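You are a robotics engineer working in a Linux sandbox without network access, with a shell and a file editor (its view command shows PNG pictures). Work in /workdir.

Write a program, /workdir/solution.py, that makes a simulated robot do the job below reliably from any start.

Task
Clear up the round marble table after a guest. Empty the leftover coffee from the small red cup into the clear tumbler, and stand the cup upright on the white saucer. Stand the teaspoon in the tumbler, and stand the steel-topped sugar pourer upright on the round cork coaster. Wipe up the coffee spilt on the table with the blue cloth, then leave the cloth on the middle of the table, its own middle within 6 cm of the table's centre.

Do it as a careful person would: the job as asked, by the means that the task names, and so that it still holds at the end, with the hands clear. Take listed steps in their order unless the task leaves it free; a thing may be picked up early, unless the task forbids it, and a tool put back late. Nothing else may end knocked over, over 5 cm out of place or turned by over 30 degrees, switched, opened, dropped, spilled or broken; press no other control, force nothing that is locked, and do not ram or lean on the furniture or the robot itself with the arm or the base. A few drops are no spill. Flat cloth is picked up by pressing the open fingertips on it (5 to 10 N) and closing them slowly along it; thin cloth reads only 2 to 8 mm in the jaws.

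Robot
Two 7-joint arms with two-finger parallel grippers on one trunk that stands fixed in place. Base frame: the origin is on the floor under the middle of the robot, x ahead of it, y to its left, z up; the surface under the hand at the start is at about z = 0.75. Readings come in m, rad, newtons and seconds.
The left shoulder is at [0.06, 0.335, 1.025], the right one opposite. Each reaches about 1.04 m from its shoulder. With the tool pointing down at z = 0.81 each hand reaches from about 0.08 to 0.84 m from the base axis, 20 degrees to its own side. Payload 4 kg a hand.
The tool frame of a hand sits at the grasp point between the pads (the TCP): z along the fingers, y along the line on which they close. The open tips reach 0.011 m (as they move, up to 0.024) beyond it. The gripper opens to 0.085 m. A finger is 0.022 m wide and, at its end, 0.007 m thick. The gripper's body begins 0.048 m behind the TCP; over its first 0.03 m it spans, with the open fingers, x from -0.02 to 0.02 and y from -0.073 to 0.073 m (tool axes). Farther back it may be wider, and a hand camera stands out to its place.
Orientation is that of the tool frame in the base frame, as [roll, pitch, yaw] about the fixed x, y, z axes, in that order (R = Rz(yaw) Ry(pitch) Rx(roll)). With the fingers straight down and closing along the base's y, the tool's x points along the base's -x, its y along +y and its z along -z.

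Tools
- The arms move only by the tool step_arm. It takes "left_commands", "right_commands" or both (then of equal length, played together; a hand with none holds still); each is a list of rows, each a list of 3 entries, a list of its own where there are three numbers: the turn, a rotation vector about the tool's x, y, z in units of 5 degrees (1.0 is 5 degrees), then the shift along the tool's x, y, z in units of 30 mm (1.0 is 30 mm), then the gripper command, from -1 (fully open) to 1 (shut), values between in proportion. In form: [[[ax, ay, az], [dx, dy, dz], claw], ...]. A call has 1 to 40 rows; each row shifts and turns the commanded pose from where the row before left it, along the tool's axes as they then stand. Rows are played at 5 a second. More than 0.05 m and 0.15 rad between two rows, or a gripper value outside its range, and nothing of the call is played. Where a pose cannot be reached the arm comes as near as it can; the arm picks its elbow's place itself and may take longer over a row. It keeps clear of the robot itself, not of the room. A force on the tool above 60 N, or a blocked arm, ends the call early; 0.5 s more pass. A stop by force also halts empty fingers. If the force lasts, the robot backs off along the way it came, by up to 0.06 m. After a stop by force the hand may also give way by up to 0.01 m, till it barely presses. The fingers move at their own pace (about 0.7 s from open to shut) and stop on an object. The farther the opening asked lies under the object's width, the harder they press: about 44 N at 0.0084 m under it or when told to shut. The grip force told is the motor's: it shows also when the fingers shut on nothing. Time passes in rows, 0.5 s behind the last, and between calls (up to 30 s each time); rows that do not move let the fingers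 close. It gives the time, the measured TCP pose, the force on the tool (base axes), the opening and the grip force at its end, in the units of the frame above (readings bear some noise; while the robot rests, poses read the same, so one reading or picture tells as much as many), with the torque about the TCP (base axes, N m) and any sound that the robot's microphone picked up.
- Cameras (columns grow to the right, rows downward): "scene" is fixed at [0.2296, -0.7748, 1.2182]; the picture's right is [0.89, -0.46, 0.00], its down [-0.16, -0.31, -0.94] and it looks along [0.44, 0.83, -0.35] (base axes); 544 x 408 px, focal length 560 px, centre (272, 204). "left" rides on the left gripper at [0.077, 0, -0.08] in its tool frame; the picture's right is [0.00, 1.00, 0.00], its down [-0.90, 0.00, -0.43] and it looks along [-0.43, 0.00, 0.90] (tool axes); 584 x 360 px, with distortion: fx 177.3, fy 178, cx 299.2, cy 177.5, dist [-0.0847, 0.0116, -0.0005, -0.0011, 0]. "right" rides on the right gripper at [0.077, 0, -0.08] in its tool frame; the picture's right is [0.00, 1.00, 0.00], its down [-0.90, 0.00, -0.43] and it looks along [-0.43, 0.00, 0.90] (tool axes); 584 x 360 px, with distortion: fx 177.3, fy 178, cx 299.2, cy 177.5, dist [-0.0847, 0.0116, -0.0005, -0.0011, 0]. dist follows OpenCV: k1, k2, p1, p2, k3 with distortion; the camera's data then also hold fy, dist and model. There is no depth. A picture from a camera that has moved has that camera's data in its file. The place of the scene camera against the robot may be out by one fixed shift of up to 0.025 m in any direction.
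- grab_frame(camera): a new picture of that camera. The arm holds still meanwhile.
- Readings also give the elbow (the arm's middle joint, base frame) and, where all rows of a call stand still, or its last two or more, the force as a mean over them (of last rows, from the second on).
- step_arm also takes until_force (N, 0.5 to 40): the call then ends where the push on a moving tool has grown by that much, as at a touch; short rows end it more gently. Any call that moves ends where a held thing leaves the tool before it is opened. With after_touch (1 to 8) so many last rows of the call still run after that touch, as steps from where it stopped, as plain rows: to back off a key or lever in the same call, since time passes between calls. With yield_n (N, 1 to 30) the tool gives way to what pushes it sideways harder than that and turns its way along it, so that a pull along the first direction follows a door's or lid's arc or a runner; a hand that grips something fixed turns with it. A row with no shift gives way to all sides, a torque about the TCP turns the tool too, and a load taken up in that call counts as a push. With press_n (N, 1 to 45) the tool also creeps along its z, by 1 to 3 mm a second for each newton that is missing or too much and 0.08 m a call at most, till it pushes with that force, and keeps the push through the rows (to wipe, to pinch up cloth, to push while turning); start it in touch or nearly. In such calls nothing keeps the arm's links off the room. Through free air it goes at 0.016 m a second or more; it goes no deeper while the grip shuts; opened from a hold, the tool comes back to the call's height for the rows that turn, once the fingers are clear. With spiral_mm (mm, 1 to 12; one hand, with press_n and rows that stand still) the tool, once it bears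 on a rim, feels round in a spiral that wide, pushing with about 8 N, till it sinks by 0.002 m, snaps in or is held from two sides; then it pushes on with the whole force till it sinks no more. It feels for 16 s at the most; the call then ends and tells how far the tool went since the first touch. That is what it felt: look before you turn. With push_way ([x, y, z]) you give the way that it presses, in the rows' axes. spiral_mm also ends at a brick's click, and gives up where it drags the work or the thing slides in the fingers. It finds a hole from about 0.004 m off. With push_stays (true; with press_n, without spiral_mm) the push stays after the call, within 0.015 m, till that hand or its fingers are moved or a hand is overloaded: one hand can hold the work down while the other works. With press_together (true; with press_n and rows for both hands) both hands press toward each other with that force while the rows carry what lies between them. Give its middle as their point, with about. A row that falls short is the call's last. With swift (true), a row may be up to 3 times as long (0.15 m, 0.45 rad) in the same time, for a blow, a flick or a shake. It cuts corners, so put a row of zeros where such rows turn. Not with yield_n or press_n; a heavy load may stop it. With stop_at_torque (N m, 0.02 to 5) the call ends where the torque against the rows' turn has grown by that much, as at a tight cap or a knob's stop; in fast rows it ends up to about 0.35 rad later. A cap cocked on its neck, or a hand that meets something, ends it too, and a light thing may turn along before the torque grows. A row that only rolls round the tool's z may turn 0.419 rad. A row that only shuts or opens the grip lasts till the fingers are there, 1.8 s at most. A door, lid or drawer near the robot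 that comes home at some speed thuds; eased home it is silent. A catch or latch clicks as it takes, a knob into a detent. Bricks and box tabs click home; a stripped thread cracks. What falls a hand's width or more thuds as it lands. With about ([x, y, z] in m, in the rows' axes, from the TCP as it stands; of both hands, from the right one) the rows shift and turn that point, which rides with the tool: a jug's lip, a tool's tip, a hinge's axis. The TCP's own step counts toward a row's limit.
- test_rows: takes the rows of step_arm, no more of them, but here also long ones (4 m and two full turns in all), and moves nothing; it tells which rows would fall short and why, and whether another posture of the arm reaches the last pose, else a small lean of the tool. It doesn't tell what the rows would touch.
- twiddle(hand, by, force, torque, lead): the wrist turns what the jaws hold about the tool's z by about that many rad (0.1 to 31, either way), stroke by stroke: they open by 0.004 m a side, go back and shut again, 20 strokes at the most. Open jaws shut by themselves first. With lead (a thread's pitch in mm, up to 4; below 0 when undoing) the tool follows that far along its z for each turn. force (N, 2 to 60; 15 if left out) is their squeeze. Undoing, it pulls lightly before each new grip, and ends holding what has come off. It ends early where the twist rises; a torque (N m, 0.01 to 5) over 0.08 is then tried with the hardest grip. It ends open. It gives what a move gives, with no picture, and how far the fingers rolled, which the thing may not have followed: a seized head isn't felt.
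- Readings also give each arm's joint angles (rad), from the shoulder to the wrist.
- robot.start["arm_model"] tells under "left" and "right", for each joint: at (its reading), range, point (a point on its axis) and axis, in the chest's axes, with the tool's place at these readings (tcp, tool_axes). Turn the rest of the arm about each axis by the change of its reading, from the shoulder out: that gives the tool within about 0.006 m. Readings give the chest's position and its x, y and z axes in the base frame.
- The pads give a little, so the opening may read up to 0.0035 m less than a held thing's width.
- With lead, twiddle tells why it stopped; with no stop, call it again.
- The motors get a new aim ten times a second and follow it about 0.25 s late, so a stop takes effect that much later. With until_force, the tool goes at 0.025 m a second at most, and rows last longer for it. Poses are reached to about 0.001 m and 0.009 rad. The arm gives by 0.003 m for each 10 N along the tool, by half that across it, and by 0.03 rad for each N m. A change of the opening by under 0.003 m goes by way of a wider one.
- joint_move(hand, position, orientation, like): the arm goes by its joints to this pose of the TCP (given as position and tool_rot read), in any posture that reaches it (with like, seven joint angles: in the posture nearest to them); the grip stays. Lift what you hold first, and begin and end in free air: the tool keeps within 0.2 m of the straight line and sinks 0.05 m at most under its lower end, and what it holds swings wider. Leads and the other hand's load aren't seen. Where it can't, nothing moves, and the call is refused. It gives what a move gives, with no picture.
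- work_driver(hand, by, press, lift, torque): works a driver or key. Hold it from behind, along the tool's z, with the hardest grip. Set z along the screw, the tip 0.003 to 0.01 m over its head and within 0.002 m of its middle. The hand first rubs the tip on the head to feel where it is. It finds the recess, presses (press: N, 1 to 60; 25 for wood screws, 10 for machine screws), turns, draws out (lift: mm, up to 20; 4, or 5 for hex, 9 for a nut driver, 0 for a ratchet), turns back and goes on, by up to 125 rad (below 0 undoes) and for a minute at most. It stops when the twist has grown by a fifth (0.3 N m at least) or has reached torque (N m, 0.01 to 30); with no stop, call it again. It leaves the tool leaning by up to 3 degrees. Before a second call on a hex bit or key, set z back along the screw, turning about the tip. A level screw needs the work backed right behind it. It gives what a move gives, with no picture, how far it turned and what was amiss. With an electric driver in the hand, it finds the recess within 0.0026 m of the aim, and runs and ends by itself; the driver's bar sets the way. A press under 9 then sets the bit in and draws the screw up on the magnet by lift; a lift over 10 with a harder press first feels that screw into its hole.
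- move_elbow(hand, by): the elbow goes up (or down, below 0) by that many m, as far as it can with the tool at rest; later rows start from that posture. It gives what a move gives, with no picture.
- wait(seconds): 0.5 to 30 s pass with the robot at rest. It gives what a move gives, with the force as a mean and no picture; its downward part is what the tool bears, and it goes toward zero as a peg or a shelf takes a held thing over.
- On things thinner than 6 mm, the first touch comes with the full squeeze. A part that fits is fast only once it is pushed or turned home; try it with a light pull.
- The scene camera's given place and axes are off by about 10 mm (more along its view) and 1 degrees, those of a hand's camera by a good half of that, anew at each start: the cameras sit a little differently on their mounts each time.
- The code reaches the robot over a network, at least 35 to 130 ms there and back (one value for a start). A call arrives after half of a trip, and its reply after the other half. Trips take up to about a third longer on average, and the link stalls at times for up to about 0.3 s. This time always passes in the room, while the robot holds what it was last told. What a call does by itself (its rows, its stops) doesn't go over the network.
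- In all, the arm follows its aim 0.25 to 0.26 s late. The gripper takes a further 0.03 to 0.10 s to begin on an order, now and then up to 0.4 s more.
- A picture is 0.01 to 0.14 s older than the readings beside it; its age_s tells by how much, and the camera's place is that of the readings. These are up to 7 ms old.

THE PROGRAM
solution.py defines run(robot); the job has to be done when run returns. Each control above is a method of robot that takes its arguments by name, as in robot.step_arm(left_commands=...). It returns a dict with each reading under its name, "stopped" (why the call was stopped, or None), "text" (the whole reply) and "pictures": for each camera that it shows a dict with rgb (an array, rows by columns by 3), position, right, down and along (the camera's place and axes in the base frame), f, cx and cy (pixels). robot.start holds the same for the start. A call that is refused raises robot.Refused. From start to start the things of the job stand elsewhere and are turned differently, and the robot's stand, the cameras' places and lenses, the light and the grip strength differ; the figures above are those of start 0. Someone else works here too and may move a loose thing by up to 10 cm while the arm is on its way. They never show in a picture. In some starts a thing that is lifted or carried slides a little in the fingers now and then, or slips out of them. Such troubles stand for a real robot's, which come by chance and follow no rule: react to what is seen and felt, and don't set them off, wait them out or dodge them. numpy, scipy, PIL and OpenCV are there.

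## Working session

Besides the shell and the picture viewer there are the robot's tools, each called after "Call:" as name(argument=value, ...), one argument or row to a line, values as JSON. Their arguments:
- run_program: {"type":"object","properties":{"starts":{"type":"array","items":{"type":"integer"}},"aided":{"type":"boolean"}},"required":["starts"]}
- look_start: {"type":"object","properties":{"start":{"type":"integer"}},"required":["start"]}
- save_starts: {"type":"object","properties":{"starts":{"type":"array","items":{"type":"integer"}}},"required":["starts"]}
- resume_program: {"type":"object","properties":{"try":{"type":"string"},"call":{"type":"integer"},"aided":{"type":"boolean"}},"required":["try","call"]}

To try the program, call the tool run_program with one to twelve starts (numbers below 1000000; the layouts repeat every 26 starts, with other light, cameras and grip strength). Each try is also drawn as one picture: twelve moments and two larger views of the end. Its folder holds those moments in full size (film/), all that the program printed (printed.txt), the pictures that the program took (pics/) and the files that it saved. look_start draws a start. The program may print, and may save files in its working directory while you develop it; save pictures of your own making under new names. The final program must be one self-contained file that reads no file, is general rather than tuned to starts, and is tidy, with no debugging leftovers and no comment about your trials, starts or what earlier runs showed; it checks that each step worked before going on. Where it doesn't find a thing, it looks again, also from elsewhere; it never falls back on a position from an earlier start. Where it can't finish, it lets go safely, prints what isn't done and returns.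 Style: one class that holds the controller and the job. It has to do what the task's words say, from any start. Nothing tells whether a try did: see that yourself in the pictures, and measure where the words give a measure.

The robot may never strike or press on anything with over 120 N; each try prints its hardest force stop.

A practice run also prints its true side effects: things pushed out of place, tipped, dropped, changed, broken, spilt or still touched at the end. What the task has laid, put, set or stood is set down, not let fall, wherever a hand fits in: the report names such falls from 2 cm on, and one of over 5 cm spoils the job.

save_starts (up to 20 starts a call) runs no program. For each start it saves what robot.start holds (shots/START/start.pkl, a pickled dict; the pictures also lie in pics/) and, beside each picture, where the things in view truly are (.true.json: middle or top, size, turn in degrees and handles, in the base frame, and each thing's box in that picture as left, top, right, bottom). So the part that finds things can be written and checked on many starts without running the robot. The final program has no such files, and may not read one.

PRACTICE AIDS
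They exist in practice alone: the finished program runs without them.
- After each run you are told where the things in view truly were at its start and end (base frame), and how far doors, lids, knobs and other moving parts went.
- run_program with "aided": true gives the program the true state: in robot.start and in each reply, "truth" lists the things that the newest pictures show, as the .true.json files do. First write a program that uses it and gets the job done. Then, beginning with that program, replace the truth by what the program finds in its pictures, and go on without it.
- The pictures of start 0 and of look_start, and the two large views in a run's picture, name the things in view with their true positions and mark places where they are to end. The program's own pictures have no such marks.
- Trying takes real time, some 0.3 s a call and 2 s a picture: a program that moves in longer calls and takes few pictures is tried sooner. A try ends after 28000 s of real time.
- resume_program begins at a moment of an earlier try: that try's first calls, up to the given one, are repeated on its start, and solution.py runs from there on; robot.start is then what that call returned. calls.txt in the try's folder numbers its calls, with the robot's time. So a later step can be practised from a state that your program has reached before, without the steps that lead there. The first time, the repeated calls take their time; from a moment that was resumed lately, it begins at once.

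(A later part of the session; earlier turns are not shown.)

```bash
cd /workdir; cat dev/part_vis.py; cat dev/part_see.py
```

```text
def mounted(picture, mount):
    """A camera's place and axes (as rows) after a correction of its mount: shift and turn in its own axes."""
    axes = np.array([picture['right'], picture['down'], picture['along']])
    return picture['position'] + mount[:3] @ axes, turn(mount[3:]) @ axes


def project(view, points):
    """Pixel places of points in the base frame."""
    local = (points - view.position).astype(np.float32) @ view.axes.T.astype(np.float32)
    depth = np.maximum(local[..., 2], 0.01)
    x, y = local[..., 0] / depth, local[..., 1] / depth
    lens = view.picture
    k1, k2, p1, p2, k3 = map(float, lens['dist'])
    r2 = x * x + y * y
    stretch = 1 + r2 * (k1 + r2 * (k2 + r2 * k3))
    return np.stack([(x * stretch + 2 * p1 * x * y + p2 * (r2 + 2 * x * x)) * lens['f'] + lens['cx'],
                     (y * stretch + p1 * (r2 + 2 * y * y) + 2 * p2 * x * y) * lens['fy'] + lens['cy']], -1).clip(-9e3, 9e3)


def pixel_rays(picture, pixels):
    """Unit rays in the camera's axes through pixel places."""
    matrix = np.array([[picture['f'], 0, picture['cx']], [0, picture['fy'], picture['cy']], [0, 0, 1]])
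    flat = cv2.undistortPointsIter(pixels.reshape(-1, 1, 2).astype(float), matrix, np.asarray(picture['dist'], float),
                                   None, None, (cv2.TERM_CRITERIA_COUNT, 20, 0)).reshape(pixels.shape)
    rays = np.concatenate([flat, np.ones_like(flat[..., :1])], -1)
    return rays / np.linalg.norm(rays, axis=-1, keepdims=True)


def sample(image, pixels):
    """An image's values at a two-dimensional array of pixel places, and zero outside it."""
    return cv2.remap(image, pixels.astype(np.float32), None, cv2.INTER_LINEAR)


def blurred(image, sigma):
    return cv2.GaussianBlur(image, (0, 0), sigma)


def level_grid(middle, reach, step):
    """A square array of points on a level plane."""
    offsets = np.arange(-round(reach / step), round(reach / step) + 1) * step
    return middle + offsets[:, None, None] * X + offsets[None, :, None] * Y


def rim_pixels(view, centre, reach):
    """Where the bright table top ends along spokes from its centre: rays, and metres per pixel there."""
    radii = TABLE_RADIUS + np.arange(-reach - 0.012, reach + 0.012, 0.001)
    pixels = project(view, centre + arc(1, 0, 240)[1:, None] * radii[:, None])
    pale = sample(view.rgb.min(2), pixels)
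    fall = -np.gradient(cv2.GaussianBlur(pale, (0, 0), 2.0, sigmaY=0.01), axis=1)
    peaks = fall[:, 12:-12].argmax(1) + 12
    spokes, window = np.arange(len(peaks))[:, None], peaks[:, None] + np.arange(-12, 13)
    weights = np.maximum(fall[spokes, window] - 0.4 * fall[spokes, peaks[:, None]], 0) + 1e-9
    found = (pixels[spokes, window] * weights[..., None]).sum(1) / weights.sum(1, keepdims=True)
    inner, outer = pale[spokes, window][:, :5].mean(1), pale[spokes, window][:, -5:].mean(1)
    good = (inner > 1.6 * outer) & (inner > 0.5 * np.median(pale[:, 0][pale[:, 0] > 0])) & (sample(view.clear, pixels)[spokes, window].min(1) > 0.9)
    scale = 0.024 / np.linalg.norm(pixels[spokes, window][:, 0] - pixels[spokes, window][:, -1], axis=1).clip(1)
    return pixel_rays(view.picture, found)[good], scale[good]


def edge_map(rgb):
    """For each pixel the doubled direction across the edge through it, as a vector no longer than one."""
    tone = blurred(np.log(rgb + 20), 0.7)
    gx, gy = (cv2.Sobel(tone, cv2.CV_32F, dx, 1 - dx, scale=1 / 8) for dx in (1, 0))
    xx, yy, xy = (blurred(term.mean(2), 0.8) for term in (gx * gx, gy * gy, gx * gy))
    return np.dstack([xx - yy, 2 * xy]) / (xx + yy + EDGE_FLOOR ** 2)[..., None]


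def ramp(values, low, high):
    return np.clip((values - low) / (high - low), 0, 1)


def colour_maps(rgb, white):
    """How far each pixel looks like each material, with the marble taken as white."""
    red, green, blue = np.log((blurred(rgb, 0.7) + 4) / (white + 4)).transpose(2, 0, 1)
    warm, yellow = red - green, green - blue
    grey = rgb[..., 1].astype(np.uint8)
    lit = ramp(green, -2.2, -1.7)
    return {
        'red': ramp(warm - 0.6 * yellow, 0.1, 0.3) * lit,
        'cork': ramp(warm, 0.1, 0.18) * ramp(warm, 0.5, 0.4) * ramp(yellow, 0.18, 0.3) * ramp(yellow, 0.9, 0.7),
        'amber': ramp(yellow, 0.6, 0.9) * ramp(warm, 0.15, 0.25),
        'blue': ramp(yellow, -0.1, -0.2) * ramp(warm, 0, -0.05) * lit,
        'stain': ramp(yellow, 0.05, 0.25) * ramp(warm, 0, 0.03),
        'plain': ramp(np.hypot(warm, 0.6 * yellow), 0.16, 0.08) * ramp(green, -0.9, -0.5),
        'dark': ramp(np.log((cv2.medianBlur(grey, 61) + 4.0) / (blurred(rgb[..., 1], 0.7) + 4)), 0.12, 0.4).astype(np.float32),
        'black': 1 - lit,
    }


def arc(radius, height, count, span=360):
    """Points on a level circle, or on the part of it about the x axis."""
    return radius * heading(np.linspace(-span / 2, span / 2, count + 1) * DEG) + height * Z


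def line(first, last, count):
    return np.linspace(first, last, count + 1)


def both_sides(points):
    return [points, points * [1, -1, 1]]


def pattern(lines, patches, least, facing=False, turning=False, origin=(0, 0, 0)):
    """What a thing looks like: lines that show as edges, and patches of (material, weight, points).

    The x axis of a `facing` pattern points at the camera; a `turning` one is tried at all azimuths.
    A score under `least` does not count as a find.
    """
    pieces = np.concatenate([np.stack([points[:-1], points[1:]], 1) for points in lines])
    return Record(pieces=pieces - origin, patches=[(name, weight, points - origin) for name, weight, points in patches],
                  least=least, facing=facing, turning=turning, origin=np.array(origin))


PATTERNS = {
    'cup': pattern(
        [arc(0.0285, 0.056, 24)],
        [('red', 0.4, arc(0.0295, 0.054, 16)), ('red', 0.2, arc(0.029, 0.042, 6, 120)), ('red', -0.4, arc(0.021, 0.056, 12))],
        0.5, facing=True),
    'cup handle': pattern(
        both_sides(line((0.034, 0.005, 0.044), (0.05, 0.005, 0.042), 3)),
        [('red', 2, line((0.036, 0, 0.044), (0.051, 0, 0.041), 5)),
         ('red', -1, np.concatenate(both_sides(line((0.04, 0.012, 0.044), (0.052, 0.012, 0.042), 2))))],
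        0.5, turning=True),
    'tumbler': pattern(
        [arc(0.0395, 0.092, 32), arc(0.034, 0.004, 6, 150), *both_sides(line((0.003, 0.035, 0.015), (0.003, 0.039, 0.075), 3))],
        [('dark', 0.4, arc(0.0395, 0.092, 24)), ('dark', -0.3, arc(0.047, 0.092, 16))],
        0.45, facing=True),
    'saucer': pattern(
        [arc(0.0735, 0.021, 40), arc(0.032, 0.008, 14)],
        [('plain', 0.2, arc(0.055, 0.014, 16)), ('dark', -0.5, arc(0.045, 0.011, 16))],
        0.55),
    'coaster': pattern(
        [arc(0.051, 0.005, 32)],
        [('cork', 0.8, arc(0.044, 0.006, 20)), ('cork', -0.5, arc(0.058, 0.004, 20))],
        0.9),
    'pourer': pattern(
        [arc(0.028, 0.125, 14, 220) * [-1, 1, 1], arc(0.028, 0.116, 10, 160), arc(0.028, 0.086, 6, 130), arc(0.035, 0.002, 8, 150),
         *both_sides(line((0.005, 0.034, 0.015), (0.005, 0.032, 0.075), 3))],
        [('plain', -0.4, arc(0.017, 0.131, 10)), ('plain', 0.4, np.vstack([arc(0.033, z, 3, 90) for z in (0.02, 0.05)])),
         ('cork', -0.3, arc(0.017, 0.131, 10)), ('blue', -0.2, arc(0.017, 0.131, 10))],
        0.4, facing=True),
    'spoon': pattern(
        [*both_sides(line((-0.068, 0.004, 0.003), (0.014, 0.002, 0.011), 8)),
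         arc(1, 0, 9, 300) * [0.023, 0.014, 1] + [0.047, 0, 0.009]],
        [('dark', 0.5, arc(0.007, 0.006, 5, 300) + 0.047 * X), ('dark', 0.5, line((-0.066, 0, 0.003), (0.014, 0, 0.011), 9)),
         ('plain', 0.3, np.concatenate(both_sides(line((-0.065, 0.014, 0), (0.01, 0.014, 0), 4)))),
         ('dark', -0.5, np.concatenate(both_sides(line((-0.065, 0.012, 0), (0.01, 0.012, 0), 4))))],
        0.8, turning=True, origin=(0.047, 0, 0)),
    'standing spoon': pattern(
        both_sides(line((0.012, 0.003, 0.056), (0.058, 0.004, 0.122), 8)),
        [('dark', 0.5, line((0.026, 0, 0.076), (0.058, 0, 0.122), 8))],
        0.5, turning=True),
    'tissue box': pattern(
        [*both_sides(line((-0.05, 0.115, 0.09), (0.05, 0.115, 0.09), 4)),
         *(line((x, -0.1, 0.09), (x, 0.1, 0.09), 8) for x in (-0.061, 0.061))],
        [('amber', 0.3, arc(0.04, 0.09, 7, 315)),
         ('amber', 1, np.array([(x, y, 0.09) for x in (-0.05, 0.05) for y in (-0.1, -0.05, 0, 0.05, 0.1)])),
         ('amber', -0.5, np.array([(x, y, 0.09) for x in (-0.075, 0, 0.075) for y in (-0.13, 0.13)]))],
        1.0, turning=True),
}


def likeness(views, look, spots, yaws):
    """How well a pattern fits the pictures at each of the spots, turned by each of the yaws."""
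    totals, counts = np.zeros((2, 1 + len(look.patches), len(spots)))
    points = np.concatenate([look.pieces.reshape(-1, 3), *(points for _, _, points in look.patches)]).astype(np.float32)
    splits = np.cumsum([2 * len(look.pieces), *(len(points) for _, _, points in look.patches)])[:-1]
    for view in views:
        offsets = view.position - spots
        axes = turn((np.arctan2(offsets[:, 1], offsets[:, 0]) if look.facing else yaws)[:, None] * Z).astype(np.float32)
        ends, *patches = np.split(project(view, points @ axes.transpose(0, 2, 1) + spots[:, None]), splits, 1)
        middles, (dx, dy) = (ends[:, ::2] + ends[:, 1::2]) / 2, (ends[:, 1::2] - ends[:, ::2]).transpose(2, 0, 1)
        edges = sample(view.edges, middles)
        along = (edges[..., 0] * (dy * dy - dx * dx) - edges[..., 1] * 2 * dx * dy) / (dx * dx + dy * dy + 1e-6)
        values = [along] + [weight * sample(view.maps[name], pixels) for (name, weight, _), pixels in zip(look.patches, patches)]
        nearness = np.minimum(0.4 / np.linalg.norm(offsets, axis=1), 1.5) ** 2
        for k, (value, pixels) in enumerate(zip(values, [middles, *patches])):
            clear = sample(view.clear, pixels)
            totals[k] += nearness * (value * clear).mean(1)
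            counts[k] += nearness * clear.mean(1)
    return totals / (counts + 0.05 * len(views))


def best_fit(views, look, spots):
    """The pose, starting from one of the spots, at which a pattern fits best, and its score."""
    def best(spots, yaws, count):
        scores = np.concatenate([likeness(views, look, spots[k:k + 8000], yaws[k:k + 8000]).sum(0)
                                 for k in range(0, len(spots), 8000)])
        order = np.argsort(-scores)[:count]
        return spots[order], yaws[order], scores[order]

    def spread(spots, yaws, shifts, turns):
        shape = (len(spots), len(shifts), len(turns))
        return (np.broadcast_to(spots[:, None, None] + shifts[:, None], (*shape, 3)).reshape(-1, 3),
                np.broadcast_to(yaws[:, None, None] + turns, shape).reshape(-1))

    fixed, yaws = len(spots) == 1, np.zeros(len(spots))
    if look.turning:
        spots = spots[np.argsort(-likeness(views, look, spots, yaws)[1])[:400]]
        spots, yaws = spread(spots, yaws[:400], np.zeros((1, 3)), np.arange(0, 360, 6) * DEG)
    for count, step in ((40, 0.002), (4, 0.0007)):
        spots, yaws, _ = best(spots, yaws, count)
        shifts = level_grid(np.zeros(3), 0 if fixed else 2 * step, step).reshape(-1, 3)
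        spots, yaws = spread(spots, yaws, shifts, np.arange(-2, 3) * 12 * step if look.turning else np.zeros(1))
    (spot,), (yaw,), (score,) = best(spots, yaws, 1)
    return pose(spot, turn(yaw * Z), look.origin), score

    # ---------------------------------------------------------------- seeing

    def view_of(self, hand, picture):
        """A picture with its camera, and a map of the pixels that the hand and its load leave clear."""
        view = Record(hand=hand, picture=picture, rgb=picture['rgb'].astype(np.float32))
        view.position, view.axes = mounted(picture, self.mounts[hand])
        rows, columns = view.rgb.shape[:2]
        grid = np.stack(np.meshgrid(np.arange(0.5, columns, 2), np.arange(0.5, rows, 2)), -1)
        rays = pixel_rays(picture, grid) @ view.axes
        tool = self.tool(hand)
        spheres = camera_shade(self.state[f'{hand}_gripper_width'])
        centres = spheres[:, :3] @ tool[:3, :3].T + tool[:3, 3] - view.position
        along = rays @ centres.T
        shaded = ((along > 0) & ((centres ** 2).sum(1) - along ** 2 < spheres[:, 3] ** 2)).any(-1)
        view.clear = cv2.resize(np.float32(~shaded), (columns, rows))
        return view

    def read(self, view):
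        """Add the edge and colour maps to a view."""
        pixels = project(view, level_grid(self.centre, 0.7 * TABLE_RADIUS, 0.01))
        colours = sample(view.rgb, pixels)[sample(view.clear, pixels) > 0.9]
        view.edges, view.maps = edge_map(view.rgb), colour_maps(view.rgb, np.median(colours, 0))
        return view

    def find_table(self, views):
        """Roughly place the table: a disc that is brighter just inside its rim than just outside."""
        centres = level_grid(np.array([0.65, 0, TABLE_Z]), 0.3, 0.01).reshape(-1, 1, 3)
        score = 0
        for view in views:
            pale = np.log(blurred(view.rgb.min(2), 1.5) + 5)
            inner, outer = (project(view, centres + arc(TABLE_RADIUS + step, 0, 48)) for step in (-0.015, 0.015))
            step = (sample(pale, inner) - sample(pale, outer)).clip(-0.5, 0.8)
            score += (step * sample(view.clear, inner) * sample(view.clear, outer)).sum(1)
        self.centre = centres[score.argmax(), 0]

    def calibrate(self, views):
        """Fit the table's centre and the cameras' mounts to the table's rim in all the pictures."""
        def misfit(values):
            mounts = dict(zip(SIDE, values[2:].reshape(2, 6)))
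            errors = [values[2:] / (2 * MOUNT_DOUBT)]
            for view, (rays, scale) in zip(views, rims):
                position, axes = mounted(view.picture, mounts[view.hand])
                rays = rays @ axes
                spots = position[:2] + rays[:, :2] * (TABLE_Z - position[2]) / rays[:, 2:]
                pixels = (np.linalg.norm(spots - values[:2], axis=1) - TABLE_RADIUS) / scale - 0.2
                errors.append(np.sign(pixels) * np.sqrt(np.log1p((pixels / slack) ** 2)))
            return np.concatenate(errors)

        values = np.concatenate([self.centre[:2], *self.mounts.values()])
        for reach, slack in ((0.03, 4), (0.012, 1), (0.006, 0.5)):
            rims = [rim_pixels(view, self.centre, reach) for view in views]
            values = least_squares(misfit, values, x_scale=0.01, max_nfev=30).x
            self.centre = np.array([*values[:2], TABLE_Z])
            self.mounts = dict(zip(SIDE, values[2:].reshape(2, 6)))
            for view in views:
                view.position, view.axes = mounted(view.picture, self.mounts[view.hand])
        self.dbg = values, misfit(values), rims
```

```bash
cd /workdir; cat dev/part_plan.py
```

```text
class TableClearer:
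    """Looks at the table, plans each errand for a whole arm, and does the job step by step."""

    def __init__(self, robot):
        self.robot = robot
        self.state = robot.start
        chest = np.array(robot.start['chest position'])
        self.arms = {hand: arm_chain(robot.start['arm_model'][hand], chest) for hand in SIDE}
        self.openings = dict.fromkeys(SIDE, WIDE)
        self.mounts = {hand: np.zeros(6) for hand in SIDE}
        self.resting = set()
        self.hand = 'right'
        self.load = None        # name of the thing in the working hand
        self.hold = None        # its pose in the tool frame
        self.centre = None
        self.things = {}        # name: pose of the middle of its foot
        self.spill = None       # points of the table that bear coffee
        self.poured = False

    # ---------------------------------------------------------------- moving

    def tool(self, hand=None):
        hand = hand or self.hand
        axes = Rotation.from_euler('xyz', self.state[f'{hand}_tool_rot']).as_matrix()
        return pose(np.array(self.state[f'{hand}_position']), axes)

    def joints(self, hand):
        return np.array(self.state[f'{hand}_joint angles'])

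    def width(self):
        return self.state[f'{self.hand}_gripper_width']

    def play(self, steps, **options):
        """Play rows of (turn, shift, opening) and tell why they stopped, if they did."""
        rows = [[(spin / (5 * DEG)).tolist(), (shift / 0.03).tolist(), 1 - 2 * opening / WIDE]
                for spin, shift, opening in steps]
        for first in range(0, len(rows), 40):
            self.state = self.robot.step_arm(**{f'{self.hand}_commands': rows[first:first + 40]}, **options)
            if self.state['stopped']:
                break
        return self.state['stopped']

    def travel(self, goals, pace=0.04, eased=False, **options):
        """Go straight from pose to pose, by `pace` metres a row at most."""
        steps, last = [], self.tool()
        for goal in goals:
            origin = last
            shift, spin = gap(origin, goal)
            rows = max(np.linalg.norm(shift) / pace, np.linalg.norm(spin) / min(5 * pace, 0.14))
            shares = np.linspace(0, 1, int(1.5 * rows + 2 if eased else rows + 1) + 1)[1:]
            for share in shares ** 2 * (3 - 2 * shares) if eased else shares:
                frame = advanced(origin, share * shift, share * spin)
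                step, twist = gap(last, frame)
                steps.append((twist @ last[:3, :3], step @ last[:3, :3], self.openings[self.hand]))
                last = frame
        return self.play(steps, **options)

    def move(self, goals, **options):
        """Travel through free air and make sure of having arrived, with the load if there is one."""
        stopped = self.travel(goals, **options)
        self.check_load()
        shift, spin = gap(self.tool(), goals[-1])
        if stopped or np.linalg.norm(shift) > 0.012 or np.linalg.norm(spin) > 0.1:
            raise RuntimeError(f'the {self.hand} hand fell short ({stopped or "out of reach"})')

    def touch(self, goal, force):
        """Creep toward a pose and tell whether the tool met something on the way."""
        stopped = self.travel([goal], pace=0.004, until_force=force)
        self.check_load()
        return bool(stopped)

    def set_fingers(self, opening, rows=1, **options):
        ramp = np.linspace(self.openings[self.hand], opening, rows + 1)[1:]
        self.openings[self.hand] = opening
        self.play([(np.zeros(3), np.zeros(3), float(value)) for value in ramp], **options)

    def swing(self, goal, like):
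        """Go by the joints to a pose high above the table."""
        if self.tool()[2, 3] < FREE_Z - 0.01:
            self.travel([raised(self.tool(), FREE_Z)])
        self.state = self.robot.joint_move(
            hand=self.hand, position=goal[:3, 3].tolist(), like=[float(angle) for angle in like],
            orientation=Rotation.from_matrix(goal[:3, :3]).as_euler('xyz').tolist())

    def rest(self, hand):
        """Draw a hand back beside its shoulder."""
        if hand not in self.resting:
            working, self.hand = self.hand, hand
            self.swing(pose([0.3, 0.42 * SIDE[hand], 1.05], leaning(-25 * DEG * SIDE[hand], 35 * DEG)), REST_JOINTS)
            self.resting.add(hand)
            self.hand = working

    def use(self, hand):
        self.rest(OTHER[hand])
        self.resting.discard(hand)
        self.hand = hand

    def hold_of(self, name, tool):
        """The pose in the tool frame that a thing has once it is gripped from a tool pose."""
        if name == 'cloth':
            return pose(CLOTH_HANG * Z, leaning(0, 0))
        return np.linalg.inv(tool) @ self.things[name]

    def check_load(self):
        if self.load and not GRIP_WIDTHS[self.load][0] < self.width() < GRIP_WIDTHS[self.load][1]:
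            name, self.load = self.load, None
            self.things[name] = pose([*(self.tool() @ self.hold)[:2, 3], TABLE_Z], self.things[name][:3, :3])
            raise RuntimeError(f'the {name} is not in the fingers')

    # -------------------------------------------------------------- planning

    def obstacles(self, hand, ignore=()):
        """The wall behind the table, the robot's own parts and the things, as rounded boxes."""
        side = SIDE[hand]
        boxes = [(self.centre[0] + TABLE_RADIUS + 0.5, 0, 0, 0.5, 2, 0, 3),
                 (0.1, -0.42 * side, 0, 0.18, 0.06, 0.07, 1.5),
                 (0.06, 0.335 * side, 0, 0, 0, 0.07, 1.09), (-0.05, 0, 0, 0.05, 0.1, 0.05, 2)]
        for name, frame in self.things.items():
            if name not in ignore:
                *outline, height = OUTLINES[name]
                boxes.append((*frame[:2, 3], azimuth_of(frame[:, 0]), *outline, frame[2, 3] + height))
        return np.array(boxes)

    def clearances(self, hand, joints, stage, holds):
        """For each posture, the room left to each obstacle and, last, to the table top."""
        tools, points, _ = forward(self.arms[hand], joints)
        own = hand_spheres(stage.opening)
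        elbow, wrist = points[:, 3:4], points[:, 5:6]
        links = np.concatenate([elbow + (wrist - elbow) * np.linspace(0, 1, 5)[:, None],
                                (wrist + points[:, 6:7]) / 2], 1)
        centres = np.concatenate([own[:, :3] @ tools[:, :3, :3].transpose(0, 2, 1) + tools[:, None, :3, 3], links], 1)
        radii = np.concatenate([own[:, 3], np.full(6, 0.055)])
        above_table = (centres[:, 6:, 2] - radii[6:]).min(1) - TABLE_Z
        if stage.load:
            load, frames = np.array(LOADS[stage.load]), tools @ holds
            carried = load[:, :3] @ frames[:, :3, :3].transpose(0, 2, 1) + frames[:, None, :3, 3]
            centres, radii = np.concatenate([centres, carried], 1), np.concatenate([radii, load[:, 3]])
        boxes = self.obstacles(hand, (stage.load, *stage.ignore))
        return np.column_stack([(box_distances(centres, boxes) - radii[:, None]).min(1), above_table])

    def rate(self, hand, routes, stage):
        """Follow the routes' newest legs with the arm's model; add what they cost and where they end."""
        arm = self.arms[hand]
        joints = np.array([route.joints for route in routes])
        holds = np.array([route.hold for route in routes])
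        frames = np.array([[route.pose, *route.legs[-1]] for route in routes])
        effort, miss, jerk = np.zeros((3, len(routes)))
        margin, room = np.inf, np.inf
        for origin, goal in zip(frames.swapaxes(0, 1), frames.swapaxes(0, 1)[1:]):
            shift, spin = gap(origin, goal)
            count = int(max(np.linalg.norm(shift, axis=1).max() / 0.03, np.linalg.norm(spin, axis=1).max() / 0.2)) + 1
            for share in np.arange(1, count + 1) / count:
                before = joints
                joints, error = inverse(arm, joints, advanced(origin, share * shift, share * spin), 2)
                change = np.abs(joints - before).max(1)
                asked = (np.linalg.norm(spin, axis=1) + np.linalg.norm(shift, axis=1) / 0.2) / count
                effort, miss, jerk = effort + change, np.maximum(miss, error), np.maximum(jerk, change / (asked + 0.02))
                margin = np.minimum(margin, np.minimum(joints - arm.low - 0.2 * np.eye(7)[3], arm.high - joints))
                room = np.minimum(room, self.clearances(hand, joints, stage, holds))
        costs = (0.25 * effort + np.maximum(jerk - 1.5, 0) + 0.04 * (joints[:, ::2] ** 2).sum(1)
                 + 4 * (np.maximum(1 - margin / 0.35, 0) ** 2).sum(1) + 6 * (np.maximum(1 - room / 0.035, 0) ** 2).sum(1))
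        costs[(miss > 0.012) | (margin.min(1) < 0.04) | (room.min(1) < 0.002)] = np.inf
        for route, cost, end in zip(routes, costs, joints):
            route.cost, route.joints, route.pose = route.cost + cost, end, route.legs[-1][-1]

    def entries(self, hand, routes):
        """Versions of the routes that begin with a swing to above their first pose, in various postures."""
        arm = self.arms[hand]
        seeds = [[reach + 0.5 * swivel, 0.5, swivel, 1.5, *wrist] for reach, swivel in ((0, 0), (0.3, 0.6), (-0.9, 1.2), (0.6, -0.7))
                 for wrist in ((0, 1, 0), (1.5, -1, -1.5), (-1.5, -1, 1.5))]
        goals = np.array([raised(route.legs[-1][0], FREE_Z) for route in routes]).repeat(len(seeds), 0)
        joints, error = inverse(arm, np.tile(seeds, (len(routes), 1)), goals, 25)
        joints = wrapped(joints)
        usable = (error < 0.001) & ((joints > arm.low + 0.1) & (joints < arm.high - 0.1)).all(1)
        usable &= forward(arm, joints)[1][:, 3, 2] > FREE_Z
        result = []
        for k in np.flatnonzero(usable):
            route = routes[k // len(seeds)]
            cost = route.cost + 1.0 + 0.1 * np.abs(joints[k] - self.joints(hand)).max()
            result.append(Record(**{**vars(route), 'entry': (goals[k], joints[k]), 'pose': goals[k],
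                                    'joints': joints[k], 'cost': cost}))
        return result

    def search(self, hand, stages):
        """Beam search for the cheapest way through the stages, one leg for each."""
        hold = self.hold if self.load else np.eye(4)
        routes = [Record(hand=hand, entry=None, pose=self.tool(hand), joints=self.joints(hand), hold=hold, legs=[], cost=0)]
        for stage in stages:
            routes = list(islice((Record(**{**vars(route), 'legs': route.legs + [leg], 'cost': route.cost + cost})
                                  for route in routes for leg, cost in stage.options(route)), 2600))
            if stage is stages[0] and not self.load:
                routes += self.entries(hand, routes)
            if routes:
                self.rate(hand, routes, stage)
            routes = sorted((route for route in routes if route.cost < np.inf), key=lambda route: route.cost)[:40]
            for route in routes if stage.takes else ():
                route.hold = self.hold_of(stage.takes, route.pose)
        return routes[0] if routes else None

    def plan(self, stages, near=None):
        """The best route for the loaded hand, or else for the hand on the side of a point if it has one."""
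        hands = [self.hand] if near is None else sorted(SIDE, key=lambda hand: -SIDE[hand] * (near[1] - self.centre[1]))
        for hand in hands:
            route = self.search(hand, stages)
            if route:
                return route
        raise RuntimeError('there is no clear way for the arm')

    def begin(self, route):
        self.use(route.hand)
        if route.entry:
            self.swing(*route.entry)
```

```bash
cd /workdir; cat dev/part_job.py
```

```text
    # ------------------------------------------------- ways to do each errand

    def grasping_round(self, name):
        """Slanting grasps across the cup, with the handle clear of the fingers, or across the pourer's neck."""
        def options(route):
            frame = self.things[name]
            if name == 'cup':
                ways = [(azimuth_of(frame[:, 0]) + offset * DEG, abs((offset + 90) % 180 - 90) / 60)
                        for offset in (-32, -16, 0, 16, 32, 160, 180, 200)]
            else:
                ways = [(azimuth * DEG, 0) for azimuth in range(-120, 121, 24)]
            for azimuth, cost in ways:
                for tilt in (40, 54):
                    grasp = pose(frame[:3, 3] + GRIP_HEIGHT[name] * Z, leaning(azimuth, tilt * DEG), 0.005 * Z)
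                    yield [backed(grasp, 0.1), grasp], cost
        return stage(options, WIDE, takes=name, ignore=[name, 'saucer' if name == 'cup' else 'coaster'])

    def grasping_spoon(self):
        """Grasps from above across the handle, leaning aside where something stands close."""
        def options(route):
            frame = self.things['spoon']
            point = frame[:3, 3] + SPOON_GRIP * frame[:3, 0]
            for flip in (0, np.pi):
                for roll, pitch in product((0, -8, 8, -14, 14, -20, 20), (0, -12, 12)):
                    axes = frame[:3, :3] @ turn(np.array([roll, pitch, 0]) * DEG) @ leaning(flip, 0)
                    grasp = pose(point + 0.003 * Z, axes, fingertip_reach(SPOON_OPENING) * Z)
                    above = backed(grasp, 0.1)
                    yield [vantage(shifted(above, 0.02 * Z), frame[:3, 3]), above, grasp], (roll ** 2 + 3 * pitch ** 2) / 100
        return stage(options, SPOON_OPENING, takes='spoon', ignore=['spoon', 'cloth'])

    def grasping_cloth(self):
        """Pinches in the middle of the cloth, across its length if that can be."""
        def options(route):
            frame = self.things['cloth']
            for offset in range(0, 360, 30):
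                grasp = pose(frame[:3, 3] + 0.02 * Z, leaning(azimuth_of(frame[:, 0]) + offset * DEG, 0))
                above = backed(grasp, 0.17)
                yield [vantage(above, frame[:3, 3]), above, grasp], 2 * abs(np.sin(offset * DEG))
        return stage(options, WIDE, takes='cloth', ignore=['cloth'])

    def tipping(self):
        """Ways to tip the cup about its lip, with neither handle nor finger under the stream."""
        def options(route):
            rim = self.things['tumbler'][:3, 3] + TUMBLER_RIM[1] * Z
            facing = azimuth_of(route.pose[:, 2])
            handle = azimuth_of((route.pose @ route.hold)[:, 0])
            to_tool = np.linalg.inv(route.hold)
            for offset in np.array([-56, -28, 0, 28, 56]) * DEG:
                side = facing + offset - handle
                if abs(wrapped(side)) < 38 * DEG:
                    continue
                lip = CUP_RIM[0] * heading(side) + CUP_RIM[1] * Z
                for swivel in np.arange(-150, 151, 25) * DEG:
                    way = heading(facing + offset + swivel)
                    upright = turn((handle + swivel) * Z)
                    arc = [pose(rim + height * Z - 0.013 * way, turn(angle * DEG * np.cross(Z, way)) @ upright, lip) @ to_tool
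                           for angle, height in POUR_ARC]
                    yield [raised(route.pose, arc[0][2, 3]), vantage(arc[0], rim), *arc], 0
        return stage(options, 0.06, load='cup')

    def righting(self):
        """Back along the arc that the cup was tipped on."""
        return stage(lambda route: [(route.legs[-1][-2:1:-1], 0)], 0.06, load='cup')

    def standing(self, name, seat, ignore):
        """Ways to carry the load upright and lower it onto a point."""
        def options(route):
            point = seat()
            yaw = azimuth_of((route.pose @ route.hold)[:, 0])
            for swivel in np.arange(-160, 161, 20) * DEG:
                down = pose(point, turn((yaw + swivel) * Z)) @ np.linalg.inv(route.hold)
                for lift in (0.06, 0.11, 0.16):
                    above = shifted(down, lift * Z)
                    yield [raised(route.pose, above[2, 3]), vantage(above, point), above, down], 5 * lift
        return stage(options, 0.06, load=name, ignore=ignore)

    def seating(self, name, base):
        return self.standing(name, lambda: self.things[base][:3, 3] + SEAT_HEIGHT[base] * Z, [base])

    def dipping(self):
        """Ways to lower the spoon bowl first into the tumbler, leaning away from where the cloth will work."""
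        def options(route):
            floor = self.things['tumbler'][:3, 3] + TUMBLER_FLOOR * Z
            busy = np.vstack([self.spill, self.centre])
            to_tool = np.linalg.inv(route.hold)
            for yaw in np.arange(-180, 180, 15) * DEG:
                level = pose(floor + 0.15 * Z, turn(yaw * Z)) @ to_tool
                down = pose(floor + 0.01 * heading(yaw), turn(yaw * Z) @ turn(73 * DEG * Y), SPOON_TIP) @ to_tool
                room = np.linalg.norm(busy - (floor - 0.06 * heading(yaw)), axis=1).min()
                yield [raised(route.pose, level[2, 3]), vantage(level, floor + 0.06 * Z), shifted(down, 0.11 * Z), down], \
                    25 * max(0.13 - room, 0)
        return stage(options, 0.01, load='spoon', ignore=['tumbler'])

    def wiping(self):
        """Ways to set the cloth down beside the spill and rub it broadside to and fro over it."""
        def options(route):
            for swivel in np.arange(-150, 151, 30) * DEG:
                yaw = azimuth_of(route.pose[:, 0]) + swivel
                flat = turn(yaw * Z)
                low, high = np.percentile(self.spill @ flat, [1, 99], axis=0)
                lane, reach, _ = np.maximum((high - low) / 2 - [0.03, 0.005, 0], [0.012, 0.04, 0])
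                track = np.array([(0, reach + 0.055, 0), (0, -reach, 0), (lane, reach, 0), (lane / 2, -reach, 0),
                                  (-lane, reach, 0), (-lane, -reach, 0)])
                for way, aside in product((1, -1), (0, -0.02, 0.02, -0.04, 0.04)):
                    points = ((low + high) / 2 + way * track + aside * X) @ flat.T
                    if np.linalg.norm(points - self.centre, axis=1).max() > TABLE_RADIUS - 0.03:
                        continue
                    for lean in CLOTH_LEANS[:3]:
                        strokes = [pose(point + WIPE_HEIGHT * Z, leaning(yaw, 0) @ turn(lean)) for point in points]
                        yield [raised(route.pose, FREE_Z), raised(strokes[0], FREE_Z), *strokes], \
                            2000 * aside ** 2 + 6 * np.linalg.norm(lean)
        return stage(options, 0.012, load='cloth')

    def laying(self):
        """Ways to lay the cloth down at or near the table's centre."""
        def options(route):
            spots = [np.zeros(3)] + [reach * heading(way * DEG) for reach in (0.018, 0.034) for way in range(0, 360, 45)]
            for swivel in np.arange(-150, 151, 30) * DEG:
                for spot in spots:
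                    for lean in CLOTH_LEANS:
                        down = pose(self.centre + spot + WIPE_HEIGHT * Z, leaning(azimuth_of(route.pose[:, 0]) + swivel, 0) @ turn(lean))
                        yield [raised(route.pose, FREE_Z), raised(down, FREE_Z), down], \
                            2000 * spot @ spot + 4 * np.linalg.norm(lean)
        return stage(options, CLOTH_RELEASE, load='cloth')

    def leaving(self, opening, ignore):
        """Back off along the fingers, then up."""
        def options(route):
            away = backed(route.pose, 0.1)
            yield [away, raised(away, FREE_Z)], 0
        return stage(options, opening, ignore=ignore)

    # ---------------------------------------------------------------- errands

    def approach(self, name, stages):
        """Go to where the best route has a thing in view, and return the rest of the route set to where it now is."""
        for _ in range(ATTEMPTS):
            expected, hold = self.things[name], self.hold
            route = self.plan(stages, None if self.load else expected[:3, 3])
            self.begin(route)
            if not self.load:
                self.set_fingers(stages[0].opening)
            seen_from = 2 if self.load else 1
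            self.move(route.legs[0][:seen_from], **self.gait())
            self.find(name)
            shift, spin = gap(expected, self.things[name])
            if np.linalg.norm(shift) < 0.012 and np.linalg.norm(spin) < 12 * DEG:
                change = self.things[name] @ np.linalg.inv(expected)
                slide = hold @ np.linalg.inv(self.hold) if self.load else np.eye(4)
                return [change @ frame @ slide for frame in route.legs[0][seen_from:]]
        raise RuntimeError(f'the {name} does not stay where it was seen')

    def gait(self):
        """Speed for the load in hand."""
        if self.load == 'cup' and not self.poured:
            return {'pace': 0.025, 'eased': True}
        return {'pace': 0.035, 'eased': True} if self.load else {'pace': 0.04}

    def grip(self, name, rows=1, **options):
        """Shut the fingers on a thing and note how it lies in them."""
        self.set_fingers(0, rows, **options)
        self.load, self.hold = name, self.hold_of(name, self.tool())
        self.check_load()

    def release(self, opening, rows=1):
        """Open the fingers and draw them back."""
        name, self.load = self.load, None
        self.things[name] = self.tool() @ self.hold
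        self.set_fingers(opening, rows)
        self.move([backed(self.tool(), 0.1)], pace=0.02, eased=True)

    def pick_round(self, name, later):
        grasp, = self.approach(name, [self.grasping_round(name), *later])
        self.move([backed(grasp, 0.055)], pace=0.03)
        if self.touch(grasp, 4):
            raise RuntimeError(f'a finger met the {name} early')
        self.grip(name)

    def set_down(self, above, down):
        self.move([above, shifted(down, 0.022 * Z)], **self.gait())
        if not self.touch(shifted(down, -0.02 * Z), 3):
            raise RuntimeError(f'the {self.load} met nothing under it')
        self.release(WIDE)

    def stand_on(self, name, base):
        """Stand the load on the saucer or the coaster and see that it is there."""
        self.set_down(*self.approach(base, [self.seating(name, base), self.leaving(WIDE, [name, base])]))
        self.things[name] = pose([*self.things[name][:2, 3], TABLE_Z + SEAT_HEIGHT[base]], turn(azimuth_of(self.things[name][:, 0]) * Z))
        self.check_seated(name, base)

    def pour(self, later):
        arc = self.approach('tumbler', [self.tipping(), self.righting(), *later])
        self.move(arc[:1], **self.gait())
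        self.move(arc[1:3], pace=0.014)
        self.move(arc[3:], pace=0.008)
        self.state = self.robot.wait(seconds=1.5)
        self.move(arc[-2::-1], pace=0.024)
        self.poured = self.cup_is_empty()

    def clear_cup(self):
        later = [self.seating('cup', 'saucer'), self.leaving(WIDE, ['cup', 'saucer'])]
        self.pick_round('cup', later if self.poured else [self.tipping(), self.righting(), *later])
        for _ in range(2):
            if not self.poured:
                self.pour(later)
        self.stand_on('cup', 'saucer')
        if not self.poured:
            raise RuntimeError('there is still coffee in the cup')

    def clear_spoon(self):
        later = [self.dipping(), self.leaving(SPOON_OPENING, ['spoon', 'tumbler'])]
        above, grasp = self.approach('spoon', [self.grasping_spoon(), *later])
        self.move([above, backed(grasp, 0.012)], pace=0.03)
        if not self.touch(shifted(backed(grasp, -0.003), -0.008 * Z), 3):
            raise RuntimeError('the fingers did not reach the table')
        if abs(grasp[2, 1]) > 0.05:
            # Leaning fingers rise from the table as they near each other.
            self.set_fingers(0.014)
            self.touch(shifted(self.tool(), -0.007 * Z), 3)
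        self.travel([shifted(self.tool(), 0.0003 * Z)])
        self.grip('spoon')
        self.move([backed(self.tool(), 0.09)], pace=0.02, eased=True)
        above, down = self.approach('tumbler', later)
        self.move([above, shifted(down, 0.025 * Z)], **self.gait())
        self.touch(shifted(down, -0.004 * Z), 3)
        self.release(SPOON_OPENING)
        self.check_spoon()

    def clear_pourer(self):
        self.pick_round('pourer', [self.seating('pourer', 'coaster'), self.leaving(WIDE, ['pourer', 'coaster'])])
        self.stand_on('pourer', 'coaster')

    def clear_spill(self):
        """Pinch up the cloth, wipe what coffee there is, and lay the cloth in the middle."""
        wipe = [self.wiping()] if len(self.spill) else []
        above, grasp = self.approach('cloth', [self.grasping_cloth(), *wipe, self.laying()])
        self.move([above, shifted(grasp, 0.025 * Z)])
        if not self.touch(shifted(grasp, -0.015 * Z), 4):
            raise RuntimeError('the fingers did not reach the cloth')
        self.set_fingers(WIDE, 3, press_n=7)
        self.grip('cloth', 12, press_n=7)
        if wipe:
            lift, above, *strokes = self.plan([*wipe, self.laying()]).legs[0]
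            self.move([lift, above, shifted(strokes[0], 0.02 * Z)])
            if not self.touch(shifted(strokes[0], -0.025 * Z), 4):
                raise RuntimeError('the cloth did not reach the table')
            sunk = self.tool()[2, 3] - strokes[0][2, 3]
            strokes = [shifted(stroke, sunk * Z) for stroke in strokes]
            self.travel(strokes[1:], pace=0.012, press_n=6)
            self.check_load()
        lift, above, down = self.plan([self.laying()]).legs[0]
        self.move([lift, above, shifted(down, 0.025 * Z)])
        self.touch(shifted(down, -0.01 * Z), 2.5)
        self.release(CLOTH_RELEASE, 5)
        self.things['cloth'] = pose([*self.things['cloth'][:2, 3], TABLE_Z], turn(azimuth_of(self.tool()[:, 0]) * Z))
        self.check_wiped()

    # ---------------------------------------------------------------- the job

    def recover(self):
        """Put down whatever is held, get the hand clear and look over the table again."""
        if self.load:
            origin = self.things[self.load]
            if self.load in GRIP_HEIGHT:
                route = self.plan([self.standing(self.load, lambda: origin[:3, 3], ['saucer', 'coaster'])])
                self.set_down(*route.legs[0][2:])
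        self.load = None
        self.set_fingers(max(self.openings[self.hand], SPOON_OPENING) if self.width() < 0.03 else WIDE)
        if self.tool()[2, 3] < 0.87:
            self.travel([backed(self.tool(), 0.08)], pace=0.02)
        self.look_over()

    def attempt(self, errand):
        for _ in range(ATTEMPTS):
            try:
                errand()
                return True
            except (RuntimeError, self.robot.Refused) as trouble:
                print(f'Trouble: {trouble}.')
                self.recover()
        return False

    def run(self):
        self.survey()
        errands = {'empty the cup and stand it on the saucer': self.clear_cup,
                   'stand the teaspoon in the tumbler': self.clear_spoon,
                   'stand the sugar pourer on the coaster': self.clear_pourer,
                   'wipe the table and leave the cloth in the middle': self.clear_spill}
        undone = [words for words, errand in errands.items() if not self.attempt(errand)]
        for hand in SIDE:
            self.rest(hand)
        print('Not done: ' + '; '.join(undone) + '.' if undone else 'The table is cleared.')


def run(robot):
    TableClearer(robot).run()
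```

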